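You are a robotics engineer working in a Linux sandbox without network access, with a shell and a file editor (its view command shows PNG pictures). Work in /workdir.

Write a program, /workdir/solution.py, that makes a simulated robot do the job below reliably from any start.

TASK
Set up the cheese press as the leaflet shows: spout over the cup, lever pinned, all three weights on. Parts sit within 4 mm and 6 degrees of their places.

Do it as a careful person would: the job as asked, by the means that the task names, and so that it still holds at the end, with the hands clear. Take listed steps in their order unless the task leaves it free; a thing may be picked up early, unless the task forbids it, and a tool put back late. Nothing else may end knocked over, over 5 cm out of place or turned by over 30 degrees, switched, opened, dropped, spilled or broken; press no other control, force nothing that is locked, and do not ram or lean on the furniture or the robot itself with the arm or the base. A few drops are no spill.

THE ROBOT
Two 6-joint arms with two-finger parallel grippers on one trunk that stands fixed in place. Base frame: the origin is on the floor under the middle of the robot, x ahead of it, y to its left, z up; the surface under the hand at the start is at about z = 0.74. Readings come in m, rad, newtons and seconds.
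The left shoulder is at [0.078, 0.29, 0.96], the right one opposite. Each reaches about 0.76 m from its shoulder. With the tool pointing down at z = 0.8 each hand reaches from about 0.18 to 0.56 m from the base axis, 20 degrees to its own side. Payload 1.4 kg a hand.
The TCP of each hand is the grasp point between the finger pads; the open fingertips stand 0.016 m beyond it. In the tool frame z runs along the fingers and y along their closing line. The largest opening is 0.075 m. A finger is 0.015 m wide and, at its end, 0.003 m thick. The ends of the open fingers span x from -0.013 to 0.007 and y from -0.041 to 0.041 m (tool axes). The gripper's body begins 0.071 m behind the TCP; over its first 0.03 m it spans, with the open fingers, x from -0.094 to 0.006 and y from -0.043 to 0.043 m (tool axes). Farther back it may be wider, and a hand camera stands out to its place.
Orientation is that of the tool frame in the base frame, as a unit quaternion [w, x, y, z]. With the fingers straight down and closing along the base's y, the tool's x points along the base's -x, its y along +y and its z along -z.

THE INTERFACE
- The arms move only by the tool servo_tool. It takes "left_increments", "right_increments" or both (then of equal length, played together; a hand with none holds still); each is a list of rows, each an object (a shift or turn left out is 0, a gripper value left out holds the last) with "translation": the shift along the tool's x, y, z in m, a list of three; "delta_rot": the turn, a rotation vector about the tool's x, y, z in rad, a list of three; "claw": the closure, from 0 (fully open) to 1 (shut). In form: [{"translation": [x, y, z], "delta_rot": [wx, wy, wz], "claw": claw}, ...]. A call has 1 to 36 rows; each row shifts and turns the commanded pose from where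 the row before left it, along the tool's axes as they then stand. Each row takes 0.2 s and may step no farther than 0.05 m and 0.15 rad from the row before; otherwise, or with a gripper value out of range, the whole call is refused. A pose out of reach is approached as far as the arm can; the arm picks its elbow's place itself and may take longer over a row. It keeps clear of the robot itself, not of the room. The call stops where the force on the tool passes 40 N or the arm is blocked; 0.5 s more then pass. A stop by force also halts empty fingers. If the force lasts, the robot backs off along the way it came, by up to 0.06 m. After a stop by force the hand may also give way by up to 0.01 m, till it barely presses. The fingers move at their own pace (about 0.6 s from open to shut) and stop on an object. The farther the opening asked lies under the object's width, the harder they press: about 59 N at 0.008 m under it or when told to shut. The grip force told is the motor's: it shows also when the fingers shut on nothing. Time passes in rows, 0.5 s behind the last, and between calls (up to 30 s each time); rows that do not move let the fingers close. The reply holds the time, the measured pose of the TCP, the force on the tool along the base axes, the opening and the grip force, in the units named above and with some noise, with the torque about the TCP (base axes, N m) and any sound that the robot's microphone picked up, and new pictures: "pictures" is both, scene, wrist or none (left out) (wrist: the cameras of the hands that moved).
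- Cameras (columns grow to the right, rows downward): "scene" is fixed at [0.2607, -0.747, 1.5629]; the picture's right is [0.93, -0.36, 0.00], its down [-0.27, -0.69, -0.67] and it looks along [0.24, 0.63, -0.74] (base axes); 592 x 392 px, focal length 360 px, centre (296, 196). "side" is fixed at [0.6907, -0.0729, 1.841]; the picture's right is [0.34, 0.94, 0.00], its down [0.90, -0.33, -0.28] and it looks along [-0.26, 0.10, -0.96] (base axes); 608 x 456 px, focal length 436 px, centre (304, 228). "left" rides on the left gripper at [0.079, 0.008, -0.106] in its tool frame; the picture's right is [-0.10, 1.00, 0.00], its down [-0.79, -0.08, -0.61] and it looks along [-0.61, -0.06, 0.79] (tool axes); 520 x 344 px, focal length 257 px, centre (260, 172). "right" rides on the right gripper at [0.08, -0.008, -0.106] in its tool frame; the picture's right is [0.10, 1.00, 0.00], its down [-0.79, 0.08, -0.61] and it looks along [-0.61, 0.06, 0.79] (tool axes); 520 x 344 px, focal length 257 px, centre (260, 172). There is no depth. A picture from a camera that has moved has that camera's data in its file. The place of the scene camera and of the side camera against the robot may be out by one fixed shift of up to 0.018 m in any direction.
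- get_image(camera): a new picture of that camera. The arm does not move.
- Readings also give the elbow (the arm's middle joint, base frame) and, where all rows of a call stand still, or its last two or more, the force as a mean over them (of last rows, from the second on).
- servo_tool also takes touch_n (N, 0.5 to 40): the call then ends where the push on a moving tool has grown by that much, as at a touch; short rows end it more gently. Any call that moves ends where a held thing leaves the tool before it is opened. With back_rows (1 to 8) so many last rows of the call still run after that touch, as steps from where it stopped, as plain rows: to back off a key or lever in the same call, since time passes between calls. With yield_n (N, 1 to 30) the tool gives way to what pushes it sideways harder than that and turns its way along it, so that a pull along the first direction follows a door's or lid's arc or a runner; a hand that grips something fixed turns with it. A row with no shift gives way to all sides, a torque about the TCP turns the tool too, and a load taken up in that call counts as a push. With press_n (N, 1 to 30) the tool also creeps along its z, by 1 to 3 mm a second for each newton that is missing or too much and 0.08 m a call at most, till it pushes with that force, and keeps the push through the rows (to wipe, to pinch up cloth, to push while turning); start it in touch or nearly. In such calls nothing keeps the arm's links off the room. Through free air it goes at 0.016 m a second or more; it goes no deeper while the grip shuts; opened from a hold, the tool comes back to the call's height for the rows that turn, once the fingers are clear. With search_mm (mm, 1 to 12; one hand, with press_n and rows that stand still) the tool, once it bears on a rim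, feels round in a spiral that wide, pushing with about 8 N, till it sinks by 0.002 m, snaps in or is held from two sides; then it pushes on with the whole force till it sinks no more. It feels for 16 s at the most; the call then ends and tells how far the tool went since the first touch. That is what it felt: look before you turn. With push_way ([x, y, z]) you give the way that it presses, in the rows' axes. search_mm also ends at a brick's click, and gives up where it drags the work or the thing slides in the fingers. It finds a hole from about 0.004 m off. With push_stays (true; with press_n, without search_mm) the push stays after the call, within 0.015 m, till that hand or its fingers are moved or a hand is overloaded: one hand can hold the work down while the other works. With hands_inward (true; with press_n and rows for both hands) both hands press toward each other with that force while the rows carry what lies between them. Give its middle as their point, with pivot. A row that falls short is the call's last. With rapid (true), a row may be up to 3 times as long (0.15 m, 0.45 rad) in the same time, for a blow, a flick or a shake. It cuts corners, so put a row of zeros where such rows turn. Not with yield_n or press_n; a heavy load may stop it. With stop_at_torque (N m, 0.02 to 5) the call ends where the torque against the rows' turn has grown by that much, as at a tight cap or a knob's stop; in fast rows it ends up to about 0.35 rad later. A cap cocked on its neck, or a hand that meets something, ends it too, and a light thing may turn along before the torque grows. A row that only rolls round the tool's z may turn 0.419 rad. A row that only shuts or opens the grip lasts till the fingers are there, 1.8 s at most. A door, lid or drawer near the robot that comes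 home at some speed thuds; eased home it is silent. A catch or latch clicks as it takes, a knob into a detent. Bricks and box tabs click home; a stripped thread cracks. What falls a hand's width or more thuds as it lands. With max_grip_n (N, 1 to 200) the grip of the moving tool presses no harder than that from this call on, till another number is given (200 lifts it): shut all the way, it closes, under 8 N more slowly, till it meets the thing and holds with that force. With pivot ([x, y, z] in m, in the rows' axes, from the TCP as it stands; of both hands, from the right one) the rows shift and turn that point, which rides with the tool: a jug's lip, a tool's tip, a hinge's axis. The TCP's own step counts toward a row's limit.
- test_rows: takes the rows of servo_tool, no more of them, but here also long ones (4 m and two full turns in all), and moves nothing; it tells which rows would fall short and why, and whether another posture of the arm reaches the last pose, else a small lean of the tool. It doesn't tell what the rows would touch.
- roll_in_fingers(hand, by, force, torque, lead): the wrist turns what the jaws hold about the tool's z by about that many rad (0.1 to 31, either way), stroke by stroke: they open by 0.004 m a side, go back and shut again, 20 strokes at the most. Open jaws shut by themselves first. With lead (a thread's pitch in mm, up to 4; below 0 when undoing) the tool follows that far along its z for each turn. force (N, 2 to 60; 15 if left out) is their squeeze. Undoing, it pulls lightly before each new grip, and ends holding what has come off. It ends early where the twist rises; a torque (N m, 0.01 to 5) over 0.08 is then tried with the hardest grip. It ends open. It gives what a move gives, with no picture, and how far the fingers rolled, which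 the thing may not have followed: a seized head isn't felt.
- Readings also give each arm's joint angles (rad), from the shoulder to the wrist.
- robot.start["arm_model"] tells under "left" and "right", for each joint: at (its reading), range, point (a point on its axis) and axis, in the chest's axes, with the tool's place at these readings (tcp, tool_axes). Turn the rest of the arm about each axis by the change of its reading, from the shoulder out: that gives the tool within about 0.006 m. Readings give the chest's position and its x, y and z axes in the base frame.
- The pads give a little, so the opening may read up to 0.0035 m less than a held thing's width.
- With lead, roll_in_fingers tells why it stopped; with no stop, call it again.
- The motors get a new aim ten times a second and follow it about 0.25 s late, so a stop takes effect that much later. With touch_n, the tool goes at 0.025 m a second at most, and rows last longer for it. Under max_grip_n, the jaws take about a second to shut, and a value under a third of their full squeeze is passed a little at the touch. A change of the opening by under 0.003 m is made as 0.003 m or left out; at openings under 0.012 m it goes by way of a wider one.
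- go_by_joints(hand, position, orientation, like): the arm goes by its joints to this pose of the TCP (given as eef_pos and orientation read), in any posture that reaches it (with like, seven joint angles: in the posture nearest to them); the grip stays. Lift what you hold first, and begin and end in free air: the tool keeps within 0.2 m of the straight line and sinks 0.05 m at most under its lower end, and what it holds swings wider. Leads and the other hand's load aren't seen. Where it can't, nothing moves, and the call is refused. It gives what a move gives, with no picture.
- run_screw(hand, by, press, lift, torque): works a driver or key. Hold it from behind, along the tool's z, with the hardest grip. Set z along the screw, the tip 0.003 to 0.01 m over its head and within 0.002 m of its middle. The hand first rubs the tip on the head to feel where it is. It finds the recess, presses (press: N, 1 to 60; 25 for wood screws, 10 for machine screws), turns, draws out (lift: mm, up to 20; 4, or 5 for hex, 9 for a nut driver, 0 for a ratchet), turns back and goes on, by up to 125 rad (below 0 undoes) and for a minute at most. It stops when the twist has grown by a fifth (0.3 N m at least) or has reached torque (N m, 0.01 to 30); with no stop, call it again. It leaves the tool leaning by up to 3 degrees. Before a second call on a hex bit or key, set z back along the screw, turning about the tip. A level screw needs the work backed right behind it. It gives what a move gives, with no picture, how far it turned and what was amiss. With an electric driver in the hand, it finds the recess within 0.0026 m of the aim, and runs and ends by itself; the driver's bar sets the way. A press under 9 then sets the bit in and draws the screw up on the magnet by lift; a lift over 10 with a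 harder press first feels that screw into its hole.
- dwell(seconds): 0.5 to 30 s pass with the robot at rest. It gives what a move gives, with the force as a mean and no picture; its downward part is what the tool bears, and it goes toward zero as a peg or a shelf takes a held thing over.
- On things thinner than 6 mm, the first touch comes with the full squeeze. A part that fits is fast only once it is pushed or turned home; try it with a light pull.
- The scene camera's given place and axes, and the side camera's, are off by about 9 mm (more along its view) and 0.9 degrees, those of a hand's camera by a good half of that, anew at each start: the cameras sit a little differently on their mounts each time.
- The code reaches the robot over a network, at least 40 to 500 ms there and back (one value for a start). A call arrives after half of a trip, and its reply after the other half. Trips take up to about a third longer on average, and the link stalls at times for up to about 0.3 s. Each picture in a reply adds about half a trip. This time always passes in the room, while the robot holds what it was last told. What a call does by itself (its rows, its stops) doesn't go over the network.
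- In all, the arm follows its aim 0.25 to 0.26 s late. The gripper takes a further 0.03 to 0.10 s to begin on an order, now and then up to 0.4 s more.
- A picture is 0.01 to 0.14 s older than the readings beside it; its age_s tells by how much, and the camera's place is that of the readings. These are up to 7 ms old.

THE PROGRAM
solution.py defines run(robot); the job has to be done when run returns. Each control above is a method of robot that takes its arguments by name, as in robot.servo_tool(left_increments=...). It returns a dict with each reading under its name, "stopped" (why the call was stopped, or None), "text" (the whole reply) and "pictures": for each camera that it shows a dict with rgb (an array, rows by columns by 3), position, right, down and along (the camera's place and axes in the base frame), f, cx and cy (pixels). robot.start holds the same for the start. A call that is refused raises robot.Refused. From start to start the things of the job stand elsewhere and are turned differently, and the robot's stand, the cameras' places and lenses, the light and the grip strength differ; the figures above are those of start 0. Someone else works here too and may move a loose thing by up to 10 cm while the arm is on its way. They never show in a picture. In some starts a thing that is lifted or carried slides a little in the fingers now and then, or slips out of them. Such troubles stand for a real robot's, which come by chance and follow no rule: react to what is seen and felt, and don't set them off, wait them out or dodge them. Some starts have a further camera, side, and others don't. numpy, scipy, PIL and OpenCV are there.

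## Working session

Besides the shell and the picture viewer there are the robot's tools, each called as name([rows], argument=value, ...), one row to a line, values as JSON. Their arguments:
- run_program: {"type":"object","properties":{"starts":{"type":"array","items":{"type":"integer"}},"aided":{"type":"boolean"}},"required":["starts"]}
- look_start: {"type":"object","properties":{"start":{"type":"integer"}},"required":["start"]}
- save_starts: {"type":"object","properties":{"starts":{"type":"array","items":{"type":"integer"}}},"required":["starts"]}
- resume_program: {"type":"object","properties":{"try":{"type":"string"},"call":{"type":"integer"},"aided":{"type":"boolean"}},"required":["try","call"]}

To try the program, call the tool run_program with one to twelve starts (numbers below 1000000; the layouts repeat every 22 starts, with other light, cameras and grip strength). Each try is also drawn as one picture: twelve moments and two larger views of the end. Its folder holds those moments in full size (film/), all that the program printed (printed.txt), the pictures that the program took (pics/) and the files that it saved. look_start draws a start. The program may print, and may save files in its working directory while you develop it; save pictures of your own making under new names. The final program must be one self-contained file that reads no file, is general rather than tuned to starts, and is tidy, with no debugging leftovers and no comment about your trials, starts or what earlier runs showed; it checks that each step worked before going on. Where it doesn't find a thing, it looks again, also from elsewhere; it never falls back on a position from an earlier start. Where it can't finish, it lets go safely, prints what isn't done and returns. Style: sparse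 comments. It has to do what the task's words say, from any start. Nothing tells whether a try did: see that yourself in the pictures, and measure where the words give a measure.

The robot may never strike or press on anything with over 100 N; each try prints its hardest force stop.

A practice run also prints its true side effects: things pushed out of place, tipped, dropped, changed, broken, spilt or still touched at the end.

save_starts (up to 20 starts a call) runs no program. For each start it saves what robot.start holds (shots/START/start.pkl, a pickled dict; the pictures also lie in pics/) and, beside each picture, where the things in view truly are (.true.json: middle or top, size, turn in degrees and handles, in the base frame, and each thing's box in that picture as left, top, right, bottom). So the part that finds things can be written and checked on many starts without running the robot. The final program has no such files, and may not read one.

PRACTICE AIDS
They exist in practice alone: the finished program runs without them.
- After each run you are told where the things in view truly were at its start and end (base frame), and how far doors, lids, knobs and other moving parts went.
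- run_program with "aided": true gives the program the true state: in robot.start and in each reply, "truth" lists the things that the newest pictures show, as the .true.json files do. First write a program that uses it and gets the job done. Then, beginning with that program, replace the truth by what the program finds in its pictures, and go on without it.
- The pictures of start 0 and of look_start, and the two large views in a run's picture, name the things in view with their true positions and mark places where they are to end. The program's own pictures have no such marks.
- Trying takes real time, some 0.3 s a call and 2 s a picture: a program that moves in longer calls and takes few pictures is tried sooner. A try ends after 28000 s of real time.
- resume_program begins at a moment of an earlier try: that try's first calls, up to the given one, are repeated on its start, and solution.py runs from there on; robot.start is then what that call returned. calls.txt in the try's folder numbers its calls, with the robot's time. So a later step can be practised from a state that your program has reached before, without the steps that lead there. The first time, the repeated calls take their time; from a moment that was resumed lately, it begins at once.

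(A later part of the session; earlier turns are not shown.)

```bash
cd /workdir && cat dev/hooks.py; cat src/i_pilot.py
```

```text
import re, resource, pickle as _pickle, time as _time, traceback as _tb, os as _os
cv2.setNumThreads(1)
np.set_printoptions(precision=1, suppress=True, linewidth=200)
RESUME = UPTO = None
LIMIT, PATCH = 1500, ''
_NAME = {'cheese press base': 'base', 'guide post': 'post', 'cross bar': 'bar', 'plunger': 'plunger', 'press lever': 'lever', 'pivot pin': 'pin', 'weight spindle': 'spindle', 'iron weight': 'weight', 'follower': 'follower', 'whey cup': 'cup', 'curd mold': 'mold', 'drip pan': 'pan'}
_tap = None


def say(*a):
    if _tap and a[0] is not None: print('%4d %6.1f' % (_tap.n, _tap.clock), *a, file=_tap.text, flush=True)


class Tap:
    def __init__(s, robot):
        global _tap
        s.robot, s.start, s.Refused, s.n, s.clock, s.last = robot, robot.start, robot.Refused, 0, 0, robot.start
        s.f, s.text, _tap = open('log.pkl', 'wb'), open('log.txt', 'w'), s
        s.keep('start', {}, robot.start)

    def keep(s, *rec):
        _pickle.dump((s.n, *rec), s.f); s.f.flush()

    def __getattr__(s, name):
        def call(**k):
            if s.clock > LIMIT: raise SystemExit
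            r = getattr(s.robot, name)(**k)
            s.n += 1; s.clock = r.get('clock', s.clock); s.last = {**s.last, **r}
            s.keep(name, k, {**r, 'pictures': {c: {**p, 'rgb': cv2.imencode('.jpg', p['rgb'], [1, 97, cv2.IMWRITE_JPEG_SAMPLING_FACTOR, cv2.IMWRITE_JPEG_SAMPLING_FACTOR_444])[1]} for c, p in r.get('pictures', {}).items()}})
            extra = {x: v for x, v in r.items() if v and not x.startswith(('left_', 'right_', 'chest')) and x not in ('clock', 'text', 'pictures', 'truth') and 'allow a turn' not in x and not x.startswith('stop') or x == 'stopped' and v}
            if extra: say('   !!', name, extra)
            return r
        return call


def _wrap(owner, name, before=None, after=None):
    f = owner[name] if isinstance(owner, dict) else getattr(owner, name)
    def g(*a, **k):
        if before: say(before(*a, **k))
        t0 = _time.process_time()
        r = f(*a, **k)
        if after: say(after(r, *a, **k), '[%.1fs]' % (_time.process_time() - t0) if _time.process_time() - t0 > 1.5 else '')
        return r
    owner.__setitem__(name, g) if isinstance(owner, dict) else setattr(owner, name, g)


def _err(t):
    c = [np.array(x['centre']) for x in _tap.last.get('truth') or [] if _NAME.get(x['name']) == t.kind]
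    if not c: return ''
    e = min((t.middle - x for x in c), key=norm) * 1e3
    return '(%.1f %.1f %.1f)' % tuple(e) if norm(e) > 1.5 or t.holder else ''


def _looked(seen, job, arm, *wanted):
    w = job.world
    _tap.keep('look', arm.name, dict(cam=arm.camera.pose, tools=[a.tool for a in w.arms], beads=[body_beads(a.links, a.width) for a in w.arms], things={t.name: t.pose for t in w.known()}))
    return '    look %s ' % arm.name[0] + ' '.join('%s%s%.0f%s' % (t.name[:3], ':' if t in seen else '?', 100 * (getattr(t, 'share', 0) or 0), _err(t)) for t in w.things.values() if t in seen or t in wanted)


def _glid(r, job, arm, T, *a, **k):
    f = _tap.last[arm.name + '_contact_force']
    return '      glide %s off %s lead %s F %s' % (arm.name[0], apart(T, arm.tool) * 1e3, arm.lead[:3] * 1e3, np.array(f))


def _at(arm, T): return '%s (%.3f %.3f %.3f) pitch %.0f' % (arm.name, *T[:3, 3], math.acos(-T[2, 2]) / DEG)


_g = globals()
_wrap(Pilot, 'look', after=_looked)
_wrap(Pilot, 'glide', after=_glid)
_wrap(Pilot, 'travel', after=lambda r, j, arm, *a: '    travel ' + _at(arm, arm.tool))
_wrap(Pilot, 'grip', after=lambda r, j, arm, o, **k: '    grip %s %.1f -> %.1f mm %.0f N' % (arm.name, o * 1e3, arm.width * 1e3, _tap.last[arm.name + '_finger_force']))
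_wrap(Pilot, 'mislay', lambda j, t: '  MISLAID ' + t.name)
_wrap(Pilot, 'seek', lambda j, t, *a, **k: '  SEEK ' + t.name)
_wrap(_g, 'regain', after=lambda r, v, t: '  REGAIN %s %s' % (t.name, r))
_wrap(Job, 'inspect', lambda j: 'STEP inspect')
_wrap(Pilot, 'calibrate', after=lambda r, j, a: '  calibrated %s dq %s t %s base %s' % (a.name, a.errors[:6] / DEG, a.errors[11:14] * 1e3, _err(j.world.base)))
_wrap(_g, 'find', after=lambda r, v, t, *a, **k: '  find %s %s %s tilt %.0f %s %.2f' % (t.name, r, t.middle * 1e3, math.acos(min(1, t.pose[2, 2])) / DEG, _err(t) if r else '', getattr(t, 'share', 0) or 0))
_wrap(_g, 'plan', after=lambda m, t, *a, **k: '  plan %s: %s cost %.1f %s' % (t.name, m.kind, m.cost, _at(m.arm, t.pose @ m.first.grip)) if m else '  plan None')
_wrap(Job, 'recover', lambda j, t, e: '  TROUBLE %s: %s' % (t.name, e))
_wrap(Job, 'misfit', after=lambda r, j, t, s: '  misfit %s %.1f mm %.1f %.1f deg' % (t.name, r[0] * 1e3, r[1] / DEG, r[2] / DEG) if r[0] < .03 else None)
_wrap(Job, 'look_over', lambda j, t, *a: '  LOOK_OVER ' + t[0].name)
_wrap(PinFit, 'thread', lambda f: '  THREAD', lambda r, f: '  threaded %s %s' % (r, _fitlog(f)))
def _fitlog(f): return 'gap %.1f off %s F %s' % (f.gap * 1e3, apart(f.target(f.gap), f.arm.tool) * 1e3, np.array(_tap.last[f.arm.name + '_contact_force']))
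_wrap(Pilot, 'shove', after=lambda r, j, m, *a: '      shove F %s' % [np.array(_tap.last[x.name + '_contact_force']) for x in m[0]] if len(next(iter(m[-1].values()))) > 1 and next(iter(m[-1].values()))[1].any() else None)
_wrap(Fit, 'press', after=lambda r, f, *a: '      press %s %s' % (a, _fitlog(f)))
for _n in ('slide', 'tip_in', 'enter'): _wrap(Fit, _n, after=lambda r, f, *a, _n=_n: '    %s %s %s' % (_n, r, _fitlog(f)))
_wrap(Fit, 'run', lambda f: '  FIT %s %s' % (f.thing.name, f.arm.name))
_wrap(Fit, 'withdraw', lambda f: '  WITHDRAW %s gap %.1f' % (f.thing.name, f.gap * 1e3))
for _n in ('take', 'put_down', 'hand_over'): _wrap(Job, _n, lambda j, a, t, *x, _n=_n: '  %s %s %s' % (_n.upper(), t.name, a.name))


class _P(_pickle.Pickler):
    def persistent_id(s, o):
        if isinstance(o, type) and _g.get(o.__name__) is o and o.__module__ == Job.__module__: return 'c' + o.__name__
        if isinstance(o, Shape): return 's' + next(k for k, v in SHAPES.items() if v is o)
        if isinstance(o, (Tap, View)): return 'r'


class _U(_pickle.Unpickler):
    def persistent_load(s, i): return _g[i[1:]] if i[0] == 'c' else SHAPES[i[1:]] if i[0] == 's' else None


_mount = Job.mount


def _mount_saved(job, step, *a, **k):
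    if UPTO and not a and STEPS.index(step) >= UPTO: raise SystemExit
    with open('ck_%d_%.2f.pkl' % (_tap.n, _tap.clock), 'wb') as f: _P(f).dump((_tap.n, job))
    say('STEP', step.name + '(aside)' * bool(a))
    r = _mount(job, step, *a, **k)
    say('DONE' if r else 'FAILED', step.name)
    return r


Job.mount, _run, _clear, _Job = _mount_saved, run, Job.clear_the_way, Job


def run(robot):
    tap = Tap(robot)
    try:
        if robot.start['clock'] > 0:
            import glob
            found = [p for p in glob.glob('/workdir/runs/*_start%s/ck_*_*.pkl' % re.search(r'start(\d+)', _os.getcwd()).group(1)) if abs(float(p[:-4].split('_')[-1]) - robot.start['clock']) < 0.9]
            tap.n, job = min((_U(open(p, 'rb')).load() for p in ([RESUME] if RESUME else found)), key=lambda c: sum(norm(a.q - np.delete(robot.start[a.name + '_joint angles'], 2)) for a in c[1].world.arms))
            say('resume', robot.start['clock'], [norm(a.q - np.delete(robot.start[a.name + '_joint angles'], 2)) for a in job.world.arms])
            tap.clock = robot.start['clock']; exec(PATCH)
            job.robot, job.views = tap, []
            for a in job.world.arms: a.__dict__.setdefault('drag', np.zeros(6)); a.__dict__.setdefault('barred', [])
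            Job.survey, Job.__new__, Job.__init__ = (lambda j: None), (lambda c, r: job), (lambda j, r: None)
            type(job).clear_the_way = _clear if not job.world.things['cup'].fitted else lambda j: None
            _run(tap)
        else:
            _run(tap)
    except SystemExit:
        pass
    except Exception:
        say(_tb.format_exc()); print(_tb.format_exc()[-600:])
    say('END cpu %.0f mem %d' % (_time.process_time(), resource.getrusage(0).ru_maxrss / 1e3))
Thing.awkward = False
Thing.votes = 0
_wrap(Job, 'check_load', after=lambda r, j, a: '  CHECKED %.2f' % a.held.share if a.held.share < .6 or j.views[-1].arm is not a else None)
def _fs(view, pan, _f=follow_spout):
    T = pan.local; _f(view, pan)
    if pan.local is not T: say('  SPOUT turned %.0f' % (twist_of(inv(T) @ pan.local)[5] / DEG))
follow_spout = _fs
Thing.origin = None


# ------------------------------------------------------- moving and looking

MOST_LEAD = np.r_[[0.016] * 3, [0.06] * 3]


def apart(A, B):
    """Shift and turn from A to B, along the room's axes."""
    return np.r_[B[:3, 3] - A[:3, 3], twist_of(B @ inv(A))[3:]]


def led(T, lead):
    return pose(T[..., :3, 3] + lead[..., :3], nudge(lead)[..., :3, :3] @ T[..., :3, :3])


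def within_limits(arm, poses):
    return chain(arm.side, np.clip(joints_for(arm.side, np.array(poses)), LOW + 0.02, HIGH - 0.02))[6]


def viewpoints(arm, points, near, far, n=5000):
    """Postures in which the camera has one of the points in the free part of its picture."""
    random = arm.world.random
    H = heading(*random.uniform((-120, 0, -110), (120, 105, 110), (n, 3)).T)
    spots = unit(np.c_[random.uniform((-0.5, -0.45), (0.5, -0.12), (n, 2)), np.ones(n)]) * random.uniform(near, far, (n, 1))
    spots = (H[:, :3, :3] @ apply(arm.camera.local, spots)[..., None])[..., 0]
    Q = arm.solve(pose(random.choice(points, n) - spots) @ H)
    return Q[(slack(Q) > 0.2) & (np.abs(Q[:, 4] - HALF) < 1.0)]


class Pilot:
    def __init__(self, robot):
        self.robot, self.world = robot, World(robot.start)
        self.views = []

    def servo(self, paths, opening=None, **options):
        """Plays the commanded poses of one arm or both, and comes to rest."""
        paths, rows = {arm: np.concatenate([[arm.command], within_limits(arm, poses)]) for arm, poses in paths.items()}, {}
        for arm, poses in paths.items():
            rows[arm] = [{'translation': t[:3].tolist(), 'delta_rot': t[3:].tolist()}
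                         for t in twist_of(inv(poses[:-1]) @ poses[1:])] + [{}]
            if opening is not None:
                rows[arm][0]['claw'] = float(np.clip(1 - opening / WIDEST, 0, 1))
        for part in np.array_split(np.arange(len(poses)), 1 + (len(poses) - 1) // 36):
            increments = {arm.name + '_increments': [rows[arm][i] for i in part] for arm in rows}
            try:
                reply = self.robot.servo_tool(**increments, **options)
            except self.robot.Refused as refusal:
                raise Trouble(refusal)
            fault = reply['stopped'] or any('reach' in key for key in reply) and 'out of reach'
            for arm in self.world.arms:
                arm.width = reply[arm.name + '_width']
            for arm, poses in paths.items():
                arm.read(reply, joints_for(arm.side, poses[part]))
                arm.command = poses[min(part[-1] + 1, len(poses) - 1)]
                if fault:
                    arm.command, arm.lead, arm.drag = arm.reading, np.zeros(6), np.zeros(6)
            if fault:
                raise Trouble(fault)

    def grip(self, arm, opening, **options):
        self.servo({arm: [arm.command]}, opening, **options)

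    def travel(self, arm, goal, opening=None, make_way=True):
        """Goes by a free way to a posture."""
        width, other = arm.width if opening is None else opening, self.world.other(arm)
        if slack(goal) <= 0:
            raise Trouble('out of reach')
        stops = route(arm, goal, width)
        if stops is None and make_way and not other.held and not other.parked:
            self.travel(other, other.home, WIDEST, False)
            stops = route(arm, goal, width)
        if stops is None:
            raise Trouble('no free way')
        Q = np.concatenate([np.linspace(a, b, 30, endpoint=False) for a, b in zip([arm.q] + stops, stops)] + [[goal]])
        T = chain(arm.side, Q)[6]
        tips = apply(T @ arm.held.local, arm.held.shape.skin[:4]) if arm.held else T[:, None, :3, 3]
        effort = np.maximum.reduce([norm(np.diff(T[:, :3, 3], axis=0), axis=1) / 0.032,
                                    norm(np.diff(tips, axis=0), axis=2).max(1) / 0.04,
                                    turn_of(inv(T[:-1]) @ T[1:]) / 0.11, np.abs(np.diff(Q, axis=0)).max(1) / 0.12])
        done = np.r_[0, np.cumsum(effort)]
        effort = effort * (1 + np.exp(-done[:-1]) + 1.5 * np.exp(done[1:] - done[-1])) * (1.25 if arm.held else 1)
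        done = np.r_[0, np.cumsum(effort + 1e-9)]
        times = np.linspace(0, done[-1], 2 + int(done[-1]))[1:]
        Q = np.stack([np.interp(times, done, column) for column in Q.T], 1)
        fading = np.outer(np.exp(-times / 4), apart(arm.aim(arm.q), arm.command))
        try:
            self.servo({arm: led(arm.aim(Q), fading)}, opening)
        except Trouble:
            arm.barred.append(Q[min(norm(Q - arm.q, axis=1).argmin() + 2, len(Q) - 1)])
            raise
        arm.barred = []
        arm.lead = np.clip(0.7 * apart(arm.aim(arm.q), arm.command), -MOST_LEAD / 2, MOST_LEAD / 2)

    def park(self, arm):
        other = self.world.other(arm)
        if not arm.held and not arm.parked:
            try:
                self.travel(arm, arm.home, WIDEST)
            except Trouble:
                if other.held:
                    self.travel(other, other.home)
                self.travel(arm, arm.home, WIDEST)

    def shove(self, moves, step=0.004):
        """Moves tools straight through true poses, at each of which they push with a force at a point of theirs."""
        paths = {arm: [arm.command] for arm in moves[0]}
        for move in moves:
            aims = {arm: led(arm.aim(arm.solve(T), *push), arm.lead) for arm, (T, *push) in move.items()}
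            change = norm(np.reshape([apart(paths[arm][-1], aims[arm]) for arm in aims], (-1, 2, 3)), axis=2)
            for arm, aim in aims.items():
                paths[arm] += list(between(paths[arm][-1], aim, 1 + int((change / (step, 0.06)).max())))
        self.servo({arm: poses[1:] for arm, poses in paths.items()})

    def glide(self, arm, T, learn=0.7, step=0.014):
        """Moves the tool straight toward a true pose, and learns by how much the command has to lead."""
        self.shove([{arm: (T,)}], step)
        arm.lead = np.clip(arm.lead + learn * (apart(arm.aim(arm.q), arm.command) - arm.lead), -MOST_LEAD, MOST_LEAD)

    def bring(self, arm, T, within, marks=np.zeros((1, 3)), most=4, weights=np.eye(3)):
        """Glides until the marks, given in the tool's frame, are near enough to where the pose T has them."""
        lead = arm.lead
        for _ in range(most):
            miss = norm((apply(arm.tool, marks) - apply(T, marks)) @ weights, axis=1).max()
            if miss < within and turn_of(inv(T) @ arm.tool) < 1.2 * DEG:
                return
            self.glide(arm, T)
        if norm(arm.tool[:3, 3] - T[:3, 3]) > 0.012:
            arm.lead = lead
            self.glide(arm, arm.tool, 0)
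            raise Trouble('the hand is held up')

    def snap(self, arm):
        view = View(self.world, arm, self.robot.get_image(camera=arm.name)['pictures'][arm.name])
        self.views = self.views[-11:] + [view]
        return view

    def follow(self, view, thing, closely):
        """Tracks a thing in a picture, allowing for some slip if it isn't just where it was."""
        if thing.holder:
            thing.loosen(spread((0.3, 0.05, 0.3), (0.1, 0.4, 0.1)), thing.holder.tool)
            slip = finger_slip(thing)
        else:
            turn, lift = min(12, 0.6 / thing.shape.radius), 0.1 if thing is self.world.base else 1
            slip = about_middle(thing.shape, thing.pose, spread((7, 7, 1.5 * lift), (lift, lift, turn)))
            slip *= 0.06 if thing.fitted else 1
        return track(view, thing, slip, 0.78 if closely else 0.35)

    def look(self, arm, *wanted):
        """Takes a picture and brings the known things up to date; gives those that were seen."""
        view, seen = self.snap(arm), []
        eye = view.pose[:3, 3]
        things = sorted(self.world.known(), key=lambda t: norm(t.middle - eye) / t.shape.radius ** 0.5)
        for thing in things:
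            if thing in wanted or len(seen) < 6 and norm(thing.middle - eye) < 0.55:
                state = self.follow(view, thing, thing in wanted)
                if thing.kind == 'pan' and thing.fitted and thing.share:
                    follow_spout(view, thing)
                seen += [thing] * bool(state)
                if state and thing.kind == 'lever':
                    thing.votes = min(thing.votes + holes_agree(view, thing), 40)
                gone = state is False and (thing in wanted or len(view.shows(thing.middle[None], [])))
                if gone and not thing.holder and not thing.fitted:
                    self.mislay(thing)
        view.pose = arm.camera.pose
        return seen

    def mislay(self, thing):
        thing.known = False

    def view_from(self, arm, Q, rate, keep_off=None, most=70):
        """Goes to the free posture among Q that has the best rating; tells whether there was one."""
        Q = Q[:600]
        Q = Q[Room(arm).clearance(Q, WIDEST) > 0.024]
        if keep_off is not None and len(Q):
            Q = Q[gaps_between(body_beads(arm.frames(Q), WIDEST), GIRTH, *keep_off) > 0.026]
        Q = Q[:most]
        rates = np.array([rate(Eye(self.world, arm, T, WIDEST), q) for T, q in zip(arm.frames(Q)[6], Q)])
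        rates = rates * np.exp(-0.08 * norm((Q - arm.q) * PACE, axis=1))
        for i in np.argsort(-rates)[:3]:
            if rates[i] > 0:
                with suppress(Trouble):
                    self.travel(arm, Q[i], WIDEST, False)
                    return True
        return False

    def face(self, arm, things, keep_off=None):
        """Goes to where the camera has a good view of some things; tells whether it could."""
        def rate(eye, _):
            return sum(min(eye.sight(t.shape, t.pose, eye.screens(t), 40).weight.sum(), 300) ** 0.5 for t in things)

        return self.view_from(arm, viewpoints(arm, [t.middle for t in things], 0.2, 0.34), rate, keep_off, 30)

    def overhead(self, arm, points, near, far):
        """Viewpoints at which the hand stays above anything that may stand on the table."""
        Q = viewpoints(arm, points, near, far, 9000)
        T = arm.frames(Q)[6]
        return Q[(lowest(arm, Q) > CRUISE + 0.01) & (T[:, 0, 3] < 0.62) & (T[:, 2, 2] < -0.6)]

    def calibrate(self, arm):
        """Learns the arm's errors from the base of the press, seen in unlike postures."""
        base, used = self.world.base, []

        def rate(eye, q):
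            novelty = min([1.3] + [norm((q - p) * (0.7, 1, 1, 1, 1.3, 1)) for p in used])
            return min(eye.sight(base.shape, base.pose, eye.screens(base), 60).weight.sum(), 700) * novelty

        for x, y, yaw, pitch in ((0.4, 0.08, 25, 16), (0.42, 0.02, 30, 28), (0.34, 0.14, 15, 20), (0.44, 0.2, 45, 28)) * 2:
            if not base.known:
                lookout = pose((x, -arm.side * y, 1.03)) @ heading(arm.side * yaw, pitch)
                self.travel(arm, joints_for(arm.side, lookout), WIDEST)
            elif not self.view_from(arm, self.overhead(arm, [base.middle - 0.05 * UP], 0.28, 0.42), rate):
                continue
            view = self.snap(arm)
            if not (base.known and track(view, base, least=0.6)):
                base.known = False
                if not (find([view], base, roughly=True) and track(view, base)):
                    continue
                used = used[:2]
            used.append(arm.q)
            if len(used) == 5:
                break
        if len(used) < 3:
            raise Trouble('the base of the press was not found')

    def scan(self, arm, cells, wanted):
        """Takes the picture that shows most of the places which are still wanted."""
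        def shown(eye):
            index = eye.shows(cells, eye.screens())
            return index, np.minimum(0.38 / norm(cells[index] - eye.pose[:3, 3], axis=1), 1.1) ** 3

        def rate(eye, _):
            index, sharpness = shown(eye)
            return np.minimum(wanted[index], 1) @ sharpness

        points = cells[(wanted > 0.5 * wanted.max()) & (arm.side * cells[:, 1] < 0.15)]
        if not len(points) or not self.view_from(arm, self.overhead(arm, points, 0.28, 0.45), rate):
            return False
        self.look(arm)
        index, sharpness = shown(self.views[-1])
        wanted[index] *= np.exp(-0.9 * sharpness)
        return True

    def survey(self):
        world = self.world
        cells = grid(np.arange(0.19, 0.82, 0.04), np.arange(-0.56, 0.57, 0.04), [TABLE + 0.012])
        wanted, views = np.ones(len(cells)), []
        for arm in world.arms:
            find_mount(View(world, arm, self.robot.start['pictures'][arm.name]))
        self.park(world.left)
        for arm in world.arms[::-1]:
            self.calibrate(arm)
            views.append(self.views[-1])
            for _ in range(5):
                if not world.base.known:
                    self.calibrate(arm)
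                if self.scan(arm, cells, wanted):
                    views.append(self.views[-1])
            self.park(arm)
        world.top = Top(views)
        things = list(world.things.values())
        for thing in things * 2:
            if not thing.known:
                find(views, thing)
        for thing in things:
            if not thing.known:
                with suppress(Trouble):
                    self.seek(thing, earlier=views)

    def seek(self, thing, near=None, earlier=()):
        """Looks for a thing, first near where it was and then everywhere, until it is found."""
        world, views = self.world, list(earlier)
        cells = grid(np.arange(0.17, 0.86, 0.035), np.arange(-0.6, 0.61, 0.035), [TABLE + 0.012])
        cells = cells[world.top.beyond(cells) < 0]
        wanted = 0.1 + (0 * cells[:, 0] if near is None else np.exp(-(norm(cells[:, :2] - near[:2], axis=1) / 0.13) ** 2))
        if near is None and earlier:
            wanted += Clues(views, thing).hints(cells)
        for count in range(10):
            free = [arm for arm in world.arms if not arm.held]
            arm = max(free, key=lambda arm: wanted ** 2 @ np.exp(-3 * arm.side * cells[:, 1]))
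            self.park(world.other(arm))
            if self.scan(arm, cells, wanted):
                views = views[-5:] + self.views[-1:]
                for other in world.things.values():
                    if other is world.base and not other.known:
                        other.known = regain(views[-1], other)
                    if not other.known:
                        find(views if views[1:] else self.views[-2:], other, near if count < 3 and other is thing else None)
            if thing.known:
                return
        raise Trouble('it is not to be found')
```

```bash
cd /workdir && cat src/a_geometry.py src/b_shapes.py
```

```text
"""Assembles the cheese press with two arms, guided by the hand cameras."""
import functools
import itertools
import math
from collections import namedtuple
from contextlib import suppress

import cv2
import numpy as np
from scipy.linalg import block_diag
from scipy.sparse.csgraph import dijkstra
from scipy.spatial import ConvexHull
from scipy.spatial.distance import cdist
from scipy.spatial.transform import Rotation

MM = 1e-3
DEG = math.pi / 180
TABLE = 0.74
UP = np.array([0.0, 0.0, 1.0])
EYE = np.eye(4)
norm = np.linalg.norm


class Trouble(Exception):
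    """A step did not work out."""


# ---------------------------------------------------------------- geometry

def rot(axis, angle):
    """Poses that turn about a coordinate axis; angle may be an array."""
    angle = np.asarray(angle, float)
    T = np.zeros(angle.shape + (4, 4))
    a, b = (axis + 1) % 3, (axis + 2) % 3
    T[..., axis, axis] = T[..., 3, 3] = 1
    T[..., a, a] = T[..., b, b] = np.cos(angle)
    T[..., b, a] = np.sin(angle)
    T[..., a, b] = -T[..., b, a]
    return T


def pose(p=(0, 0, 0), R=None):
    p = np.asarray(p, float)
    R = np.eye(3) if R is None else R
    T = np.zeros(np.broadcast_shapes(p.shape[:-1], R.shape[:-2]) + (4, 4))
    T[..., :3, :3], T[..., :3, 3], T[..., 3, 3] = R, p, 1
    return T


def shift(x=0.0, y=0.0, z=0.0):
    return pose((x * MM, y * MM, z * MM))


def inv(T):
    R = np.swapaxes(T[..., :3, :3], -1, -2)
    return pose(-(R @ T[..., :3, 3:])[..., 0], R)


def apply(T, P):
    if T.ndim == 2:
        return P @ T[:3, :3].T + T[:3, 3]
    return P @ np.swapaxes(T[..., :3, :3], -1, -2) + T[..., None, :3, 3]


def nudge(twist):
    twist = np.asarray(twist, float)
    return pose(twist[..., :3], Rotation.from_rotvec(twist[..., 3:].copy()).as_matrix())


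def twist_of(T):
    return np.concatenate([T[..., :3, 3], Rotation.from_matrix(T[..., :3, :3].copy()).as_rotvec()], -1)


def turn_of(T):
    return np.arccos(np.clip((T[..., 0, 0] + T[..., 1, 1] + T[..., 2, 2] - 1) / 2, -1, 1))


def skew(v):
    K = np.zeros(np.shape(v)[:-1] + (3, 3))
    K[..., 0, 1], K[..., 0, 2], K[..., 1, 2] = -v[..., 2], v[..., 1], -v[..., 0]
    return K - np.swapaxes(K, -1, -2)


def adjoint(T):
    A = np.zeros((6, 6))
    A[:3, :3] = A[3:, 3:] = T[:3, :3]
    A[:3, 3:] = skew(T[:3, 3]) @ T[:3, :3]
    return A


def unit(v):
    return v / (norm(v, axis=-1, keepdims=True) + 1e-12)


def grid(*axes):
    return np.stack(np.meshgrid(*axes, indexing='ij'), -1).reshape(-1, len(axes)).astype(float)


def between(A, B, n):
    """Poses on the straight way from A to B, without A."""
    return A @ nudge(np.outer(np.arange(1, n + 1) / n, twist_of(inv(A) @ B)))


# -------------------------------------------------------------- kinematics

HALF = math.pi / 2
LOW = np.array([-2.583, -1.536, 0.24, -1.536, 0.035, -2.059])
HIGH = np.array([3.019, 2.059, 3.054, 1.536, 3.107, 2.059])
UPPER, FORE, BEND, DROP = 0.264, math.hypot(0.245, 0.06), math.atan2(0.245, 0.06), 0.074
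DOWN = rot(1, math.pi)
FLANGE = DOWN @ shift(44, 0, 166.3)


def heading(yaw, pitch, roll=0.0):
    """A tool pointing down, pitched forward and yawed, then rolled about its fingers; in degrees."""
    return rot(2, yaw * DEG) @ rot(1, -pitch * DEG) @ DOWN @ rot(2, roll * DEG)


def chain(side, q):
    """The six link frames and the tool frame."""
    q = np.moveaxis(np.asarray(q, float), -1, 0)
    steps = [(shift(60, -300 * side, 960), rot(2, side * q[0])), (shift(20), rot(1, q[1])),
             (shift(z=264), rot(1, q[2] - HALF)), (shift(245, 0, 60), rot(1, q[3] - HALF)),
             (shift(z=-74), rot(0, -side * (q[4] - HALF))), (EYE, rot(2, -side * q[5]))]
    frames, T = [], EYE
    for offset, turn in steps:
        T = T @ offset @ turn
        frames.append(T)
    return frames + [T @ FLANGE]


def joints_for(side, T):
    """Inverse kinematics; toward a pose that is too far away, the arm is all but stretched."""
    W = T @ inv(FLANGE)
    w = W[..., :3, 3] - [0.06, -0.3 * side, 0.96]
    azimuth = np.arctan2(w[..., 1], w[..., 0])
    M = rot(2, -azimuth)[..., :3, :3] @ W[..., :3, :3]
    sway = np.arcsin(np.clip(-M[..., 1, 2], -1, 1))
    pitch = np.arctan2(M[..., 0, 2], M[..., 2, 2])
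    roll = np.arctan2(M[..., 1, 0], M[..., 1, 1])
    r = np.hypot(w[..., 0], w[..., 1]) - 0.02 + DROP * np.sin(pitch)
    z = w[..., 2] + DROP * np.cos(pitch)
    k = np.clip((r * r + z * z - UPPER ** 2 - FORE ** 2) / (2 * UPPER * FORE), -0.99, 0.986)
    fold = np.arccos(k)
    shoulder = np.arctan2(r, z) - np.arctan2(FORE * np.sin(fold), UPPER + FORE * k)
    elbow = fold - BEND + HALF
    return np.stack([side * azimuth, shoulder, elbow, pitch - shoulder - elbow + math.pi,
                     HALF - side * sway, -side * roll], -1)


def hinges(side):
    return zip((2, 1, 1, 1, 0, 2), (side, 1, 1, 1, -side, -side))


def jacobian(side, frames):
    """Twist of the tool, in its own frame, for each joint."""
    back = inv(frames[6])
    return np.stack([sign * adjoint(back @ T)[:, 3 + axis] for T, (axis, sign) in zip(frames, hinges(side))], 1)


def twisting(side, frames, force, point, link=6):
    """The torque that a force at a point of some link puts on each joint."""
    at = frames[link][..., :3, :] @ np.r_[point, 1]
    return np.stack([(j <= link) * sign * (np.cross(at - T[..., :3, 3], force) * T[..., :3, axis]).sum(-1)
                     for j, (T, (axis, sign)) in enumerate(zip(frames, hinges(side)))], -1)


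def slack(q):
    """Distance from the nearest joint limit or singular posture."""
    room = np.minimum(q - LOW, HIGH - q) - [0, 0, 0.21, 0, 0.2, 0]
    ahead = UPPER * np.sin(q[..., 1]) - FORE * np.cos(q[..., 1] + q[..., 2] + BEND) + DROP * np.sin(q[..., 1:4].sum(-1))
    return np.nan_to_num(np.minimum(room.min(-1), 5 * (ahead - 0.03)), nan=-1.0)


# ------------------------------------------------------------ shapes, in mm

GREEN, PALE, RED, BRASS, BLACK, WHITE, BLUE, DARK, HIDDEN, STEEL = range(10)
STEP = 2.5 * MM
ALONG_Y = rot(0, -HALF)


def stations(a, b):
    n = max(2, int(norm(b - a) / STEP))
    return a + np.outer((np.arange(n) + 0.5) / n, b - a)


def edge_rows(P, *vectors):
    """Edge samples: point, tangent and the normals of the two faces that meet there."""
    return np.stack(np.broadcast_arrays(P, *vectors), 1)


class Solid:
    cuts = ()

    def minus(self, *cuts):
        self.cuts = cuts
        for cut in cuts:
            self.rows = np.r_[self.rows, cut.rows]
            cut.open_to(self.corners)
        return self

    def distance(self, P):
        return np.maximum.reduce([self.depth(P)] + [-cut.depth(P) for cut in self.cuts])

    def outline(self, eye):
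        return []


class Block(Solid):
    """The convex hull of some corners."""

    def __init__(self, corners, tint=None):
        self.corners, self.tint = np.asarray(corners, float) * MM, tint
        planes = ConvexHull(self.corners).equations
        planes = planes[np.unique(planes.round(6) + 0.0, axis=0, return_index=True)[1]]
        self.normals, self.offsets = planes[:, :3], planes[:, 3]
        on, rows = np.abs(self.corners @ self.normals.T + self.offsets) < 1e-6, []
        for a, b in itertools.combinations(range(len(planes)), 2):
            ends = self.corners[on[:, a] & on[:, b]]
            if len(ends) > 1:
                rows.append(edge_rows(stations(ends[0], ends[-1]), unit(ends[-1] - ends[0]), *self.normals[[a, b]]))
        self.rows = np.concatenate(rows)

    def open_to(self, corners):
        self.offsets = self.offsets - ((corners @ self.normals.T + self.offsets).max(0) < 1e-6)

    def depth(self, P):
        return (self.normals @ P.T + self.offsets[:, None]).max(0)

    def span(self, P, D, grow):
        rate = self.normals @ D.T
        rate[np.abs(rate) < 1e-9] = 1e-9
        t = (grow - self.offsets[:, None] - self.normals @ P.T) / rate
        return np.where(rate < 0, t, -9).max(0), np.where(rate > 0, t, 9).min(0)


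class Round(Solid):
    """A convex solid of revolution with the profile [(radius, height), ...]."""

    def __init__(self, profile, tint=None, at=EYE):
        self.profile, self.tint, self.at, self.back = np.array(profile, float) * MM, tint, at, inv(at)
        run = unit(np.diff(self.profile, axis=0))
        self.normals = np.r_[[[0, -1]], np.c_[run[:, 1], -run[:, 0]], [[0, 1]]]
        self.offsets = -(self.normals * np.r_[self.profile[:1], self.profile]).sum(1)
        widest, rows = self.profile[:, 0].max(), []
        self.corners = apply(at, grid((-widest, widest), (-widest, widest), self.profile[[0, -1], 1]))
        for (r, z), below, above in zip(self.profile, self.normals, self.normals[1:]):
            out = rot(2, np.linspace(0, 2 * math.pi, max(14, int(6.3 * r / STEP)), endpoint=False))[:, :3, 0]
            rows.append(edge_rows(r * out + z * UP, np.cross(UP, out),
                                  below[0] * out + below[1] * UP, above[0] * out + above[1] * UP))
        self.rows = self.placed(np.concatenate(rows))

    def placed(self, rows):
        rows = rows @ self.at[:3, :3].T
        rows[:, 0] += self.at[:3, 3]
        return rows

    def open_to(self, corners):
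        z = apply(self.back, corners)[:, 2]
        self.offsets[0] -= z.min() > self.offsets[0] - 1e-6
        self.offsets[-1] -= z.max() < 1e-6 - self.offsets[-1]

    def depth(self, P):
        Q = apply(self.back, P)
        return (self.normals @ [np.hypot(Q[:, 0], Q[:, 1]), Q[:, 2]] + self.offsets[:, None]).max(0)

    def span(self, P, D, grow):
        Q, D = apply(self.back, P), D @ self.at[:3, :3]
        radius = self.profile[:, 0].min() + grow
        a = (D[:, :2] ** 2).sum(1) + 1e-12
        b = (Q[:, :2] * D[:, :2]).sum(1)
        square = b * b - a * ((Q[:, :2] ** 2).sum(1) - radius ** 2)
        root = np.sqrt(np.maximum(square, 0))
        rise = np.where(np.abs(D[:, 2]) < 1e-9, 1e-9, D[:, 2])
        u, v = (self.offsets[0] - grow - Q[:, 2]) / rise, (grow - self.offsets[-1] - Q[:, 2]) / rise
        return (np.where(square > 0, np.maximum((-b - root) / a, np.minimum(u, v)), 9),
                np.minimum((root - b) / a, np.maximum(u, v)))

    def outline(self, eye):
        e = apply(self.back, eye)
        for (r0, z0), (r1, z1), (nr, nz) in zip(self.profile, self.profile[1:], self.normals[1:]):
            cos = (nr * r0 + nz * (z0 - e[2])) / (nr * math.hypot(e[0], e[1]) + 1e-9)
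            if abs(cos) < 1 and z1 - z0 > 2.5 * MM:
                for angle in math.atan2(e[1], e[0]) + np.array([-1, 1]) * math.acos(cos):
                    out = np.array([math.cos(angle), math.sin(angle), 0])
                    a, b, n = r0 * out + z0 * UP, r1 * out + z1 * UP, nr * out + nz * UP
                    yield self.placed(edge_rows(stations(a, b), unit(b - a), n, n))


def extent(v):
    return (-v, v) if np.isscalar(v) else v


def box(x, y, z, tint=None, bevel=0.0):
    x, y, z = extent(x), extent(y), extent(z)
    if not bevel:
        return Block(grid(x, y, z), tint)
    top = grid((x[0] + bevel, x[1] - bevel), (y[0] + bevel, y[1] - bevel), z[1:])
    return Block(np.r_[grid(x, y, (z[0], z[1] - bevel)), top], tint)


def rod(radius, z, tint=None, at=EYE, bevel=(0, 0)):
    (z0, z1), (b0, b1) = extent(z), bevel
    sides = [(radius, z0 + b0), (radius, z1 - b1)]
    return Round([(radius - b0, z0)] * bool(b0) + sides + [(radius - b1, z1)] * bool(b1), tint, at)


def scatter(P, n):
    """Picks points so that each is as far as can be from those before it."""
    order, gaps = [0], norm(P - P[0], axis=1)
    for _ in range(n - 1):
        order.append(gaps.argmax())
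        gaps = np.minimum(gaps, norm(P - P[order[-1]], axis=1))
    return P[order]


class Shape:
    """A union of solids, with its edges and with points in and around it."""

    def __init__(self, *solids):
        self.solids = solids
        corners = np.concatenate([s.corners for s in solids])
        self.low, self.high = corners.min(0), corners.max(0)
        self.middle, self.radius = (self.low + self.high) / 2, norm(self.high - self.low) / 2
        self.upright = pose(-self.low[2] * UP)
        self.find_edges()
        P = np.random.default_rng(0).uniform(self.low - 8 * MM, self.high + 8 * MM, (30000, 3))
        d = self.distance(P)
        self.centre = P[d < 0].mean(0)
        self.skin = scatter(P[(d < -0.3 * MM) & (d > -3 * MM)][:1500], 300)
        self.tints = np.array([s.tint for s in solids])[np.argmin([s.distance(self.skin) for s in solids], 0)]
        self.halo = scatter(P[(d > 4.5 * MM) & (d < 8 * MM)][:1500], 150)
        P = np.r_[self.edges[self.convex, 0], self.skin]
        self.probes = P[np.unique(np.round(P / max(5 * MM, self.radius / 14)), axis=0, return_index=True)[1]]

    def distance(self, P):
        return np.minimum.reduce([s.distance(P) for s in self.solids])

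    def find_edges(self):
        E = np.concatenate([s.rows for s in self.solids])
        E = E[np.sort(np.unique(np.round(E[:, 0] / 2e-4 + 0.123), axis=0, return_index=True)[1])]
        signs = grid((-1, 1), (-1, 1))
        around = E[:, :1] + 5e-5 * signs @ np.linalg.pinv(E[:, 2:]).transpose(0, 2, 1)
        inside = (self.distance(around.reshape(-1, 3)) < 0).reshape(-1, 4)
        convex, concave = inside.sum(1) == 1, inside.sum(1) == 3
        E[:, 2:] *= np.where(convex[:, None], -signs[inside.argmax(1)], signs[inside.argmin(1)])[:, :, None]
        self.edges, self.convex = E[convex | concave], convex[convex | concave]
        self.sharp = (self.edges[:, 2] * self.edges[:, 3]).sum(1) < 0.5

    def hides(self, P, eye, grow=-0.2 * MM):
        """Whether the shape stands between each point and the eye."""
        length = norm(eye - P, axis=1)
        D = (eye - P) / length[:, None]
        hidden = np.zeros(len(P), bool)
        for solid in self.solids:
            enter, leave = solid.span(P, D, grow)
            enter, leave = np.maximum(enter, 1.0 * MM), np.minimum(leave, length)
            hit = leave > enter
            for cut in solid.cuts if hit.any() else ():
                a, b = cut.span(P, D, 0.2 * MM)
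                hit &= (a > enter) | (b < leave)
            hidden |= hit
        return hidden

    def features(self, eye):
        """Edge samples that face the eye: rows, how much each counts, and which are on the outline."""
        facing = (self.edges[:, 2:] * unit(eye - self.edges[:, :1])).sum(2)
        rim = self.convex & (facing[:, 0] * facing[:, 1] < 0)
        use = rim | self.sharp & (facing.min(1) > 0.12)
        weight = np.where(rim, 1.0, np.where(self.convex, 0.6, 0.25))
        rows = np.concatenate([self.edges[use]] + [r for s in self.solids for r in s.outline(eye)])
        more = len(rows) - use.sum()
        return rows, np.r_[weight[use], np.ones(more)], np.r_[rim[use], np.ones(more, bool)]


def fork(x, floor, top, tint, hole=None):
    prongs = [box((x - 11, x + 11), y, (floor, top), tint, bevel=2) for y in ((-17, -7.5), (7.5, 17))]
    return [p.minus(rod(4.4, y, at=shift(x, 0, hole) @ ALONG_Y)) if hole else p
            for p, y in zip(prongs, ((-17, -7.5), (7.5, 17)))]


def studs(offset, radius, z, tint):
    return [rod(radius, z, tint, shift(x, y), (0, 1.5)) for x, y in grid((-offset, offset), (-offset, offset))]


def make_shapes():
    hexagon = [(10.6 * math.sin(a), y, 10.6 * math.cos(a)) for a in np.arange(6) * 60 * DEG for y in (-33, -9)]
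    return {
        'base': Shape(
            box(135, 80, (18, 47.6), PALE).minus(box((78.25, 101.75), 17.7, (24, 47.6))),
            box((-107, -73), 23, (47.6, 139.7), PALE), box((-101, -79), 17, (139.7, 166), PALE),
            *fork(-90, 166, 208, PALE, hole=187), *studs(46.2, 4, (47.6, 54.6), BRASS),
            box((-129.5, -94.5), 85, (0, 18), RED), box((94.5, 129.5), 85, (0, 18), RED),
            box(36, (-148, -70), (0, 5.5), RED),
            rod(31.5, (5.5, 9.7), BRASS, shift(0, -113)).minus(rod(27.3, (5.5, 9.7), at=shift(0, -113)))),
        'cup': Shape(Round([(25, 0), (27, 33.7)], BLUE).minus(Round([(23.3, 5), (25, 33.7)]))),
        'pan': Shape(
            rod(60.3, (0, 19.1), STEEL).minus(rod(58, (2.9, 19.1))),
            box(10, (-100.3, -59), (2, 11), STEEL).minus(box(8.5, (-100.3, -59), (3.5, 11))),
            *studs(34.2, 3, (2.9, 9), STEEL)),
        'mold': Shape(rod(44.3, (0, 58.8), WHITE).minus(rod(41.3, (37.3, 58.8)))),
        'follower': Shape(rod(38.1, (0, 11.8), RED), rod(15.9, (11.8, 33.2), RED)),
        'post': Shape(box(11, 17, (0, 23), PALE), box(17, 23, (23, 114.5), PALE),
                      box(11, 17, (114.5, 146.4), PALE), *fork(0, 146.4, 182, PALE)),
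        'bar': Shape(box(118, 26, (0, 18), PALE).minus(
            box(10.7, 10.7, (0, 18)), box((-101.8, -78.2), 17.9, (0, 18)), box((78.2, 101.8), 17.9, (0, 18)))),
        'plunger': Shape(box(10, 10, (0, 44), RED), box(11, 17, (44, 53.7), RED), *fork(0, 53.7, 80, RED)),
        'lever': Shape(box(163, 7, (0, 20), RED).minus(
            rod(4.4, 7, at=shift(-146, 0, 10) @ ALONG_Y), rod(4.5, (0, 20), at=shift(145)))),
        'pin': Shape(Block(hexagon, BRASS), rod(3.9, (-9, 33), BRASS, ALONG_Y, (0, 1.5))),
        'spindle': Shape(rod(3.8, (0, 19), BRASS), rod(20, (19, 22), BRASS), rod(4.3, (22, 80), BRASS, bevel=(0, 1.5))),
        'weight': Shape(rod(26, (0, 15), BLACK, bevel=(1, 1)).minus(rod(6, (0, 15)))),
        'rack': Shape(box(96, 33, (0, 25), DARK).minus(
            box((-80, -55), 18, (2, 25)), box((-17, 6), 11.5, (2, 25)), rod(4.5, (2, 25), at=shift(62)))),
        'leaflet': Shape(Block([(x, y + t, z) for x in (-210, 210) for y, z in ((0, 0), (151, 264)) for t in (0, 4)], WHITE)),
    }


SHAPES = make_shapes()
SPOUT = Shape(SHAPES['pan'].solids[1])
SHAPES['pin'].upright = shift(z=9)
SHAPES['leaflet'].halo = np.random.default_rng(0).uniform((-0.22, -0.03, 0.001), (0.22, -0.004, 0.002), (300, 3))
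```

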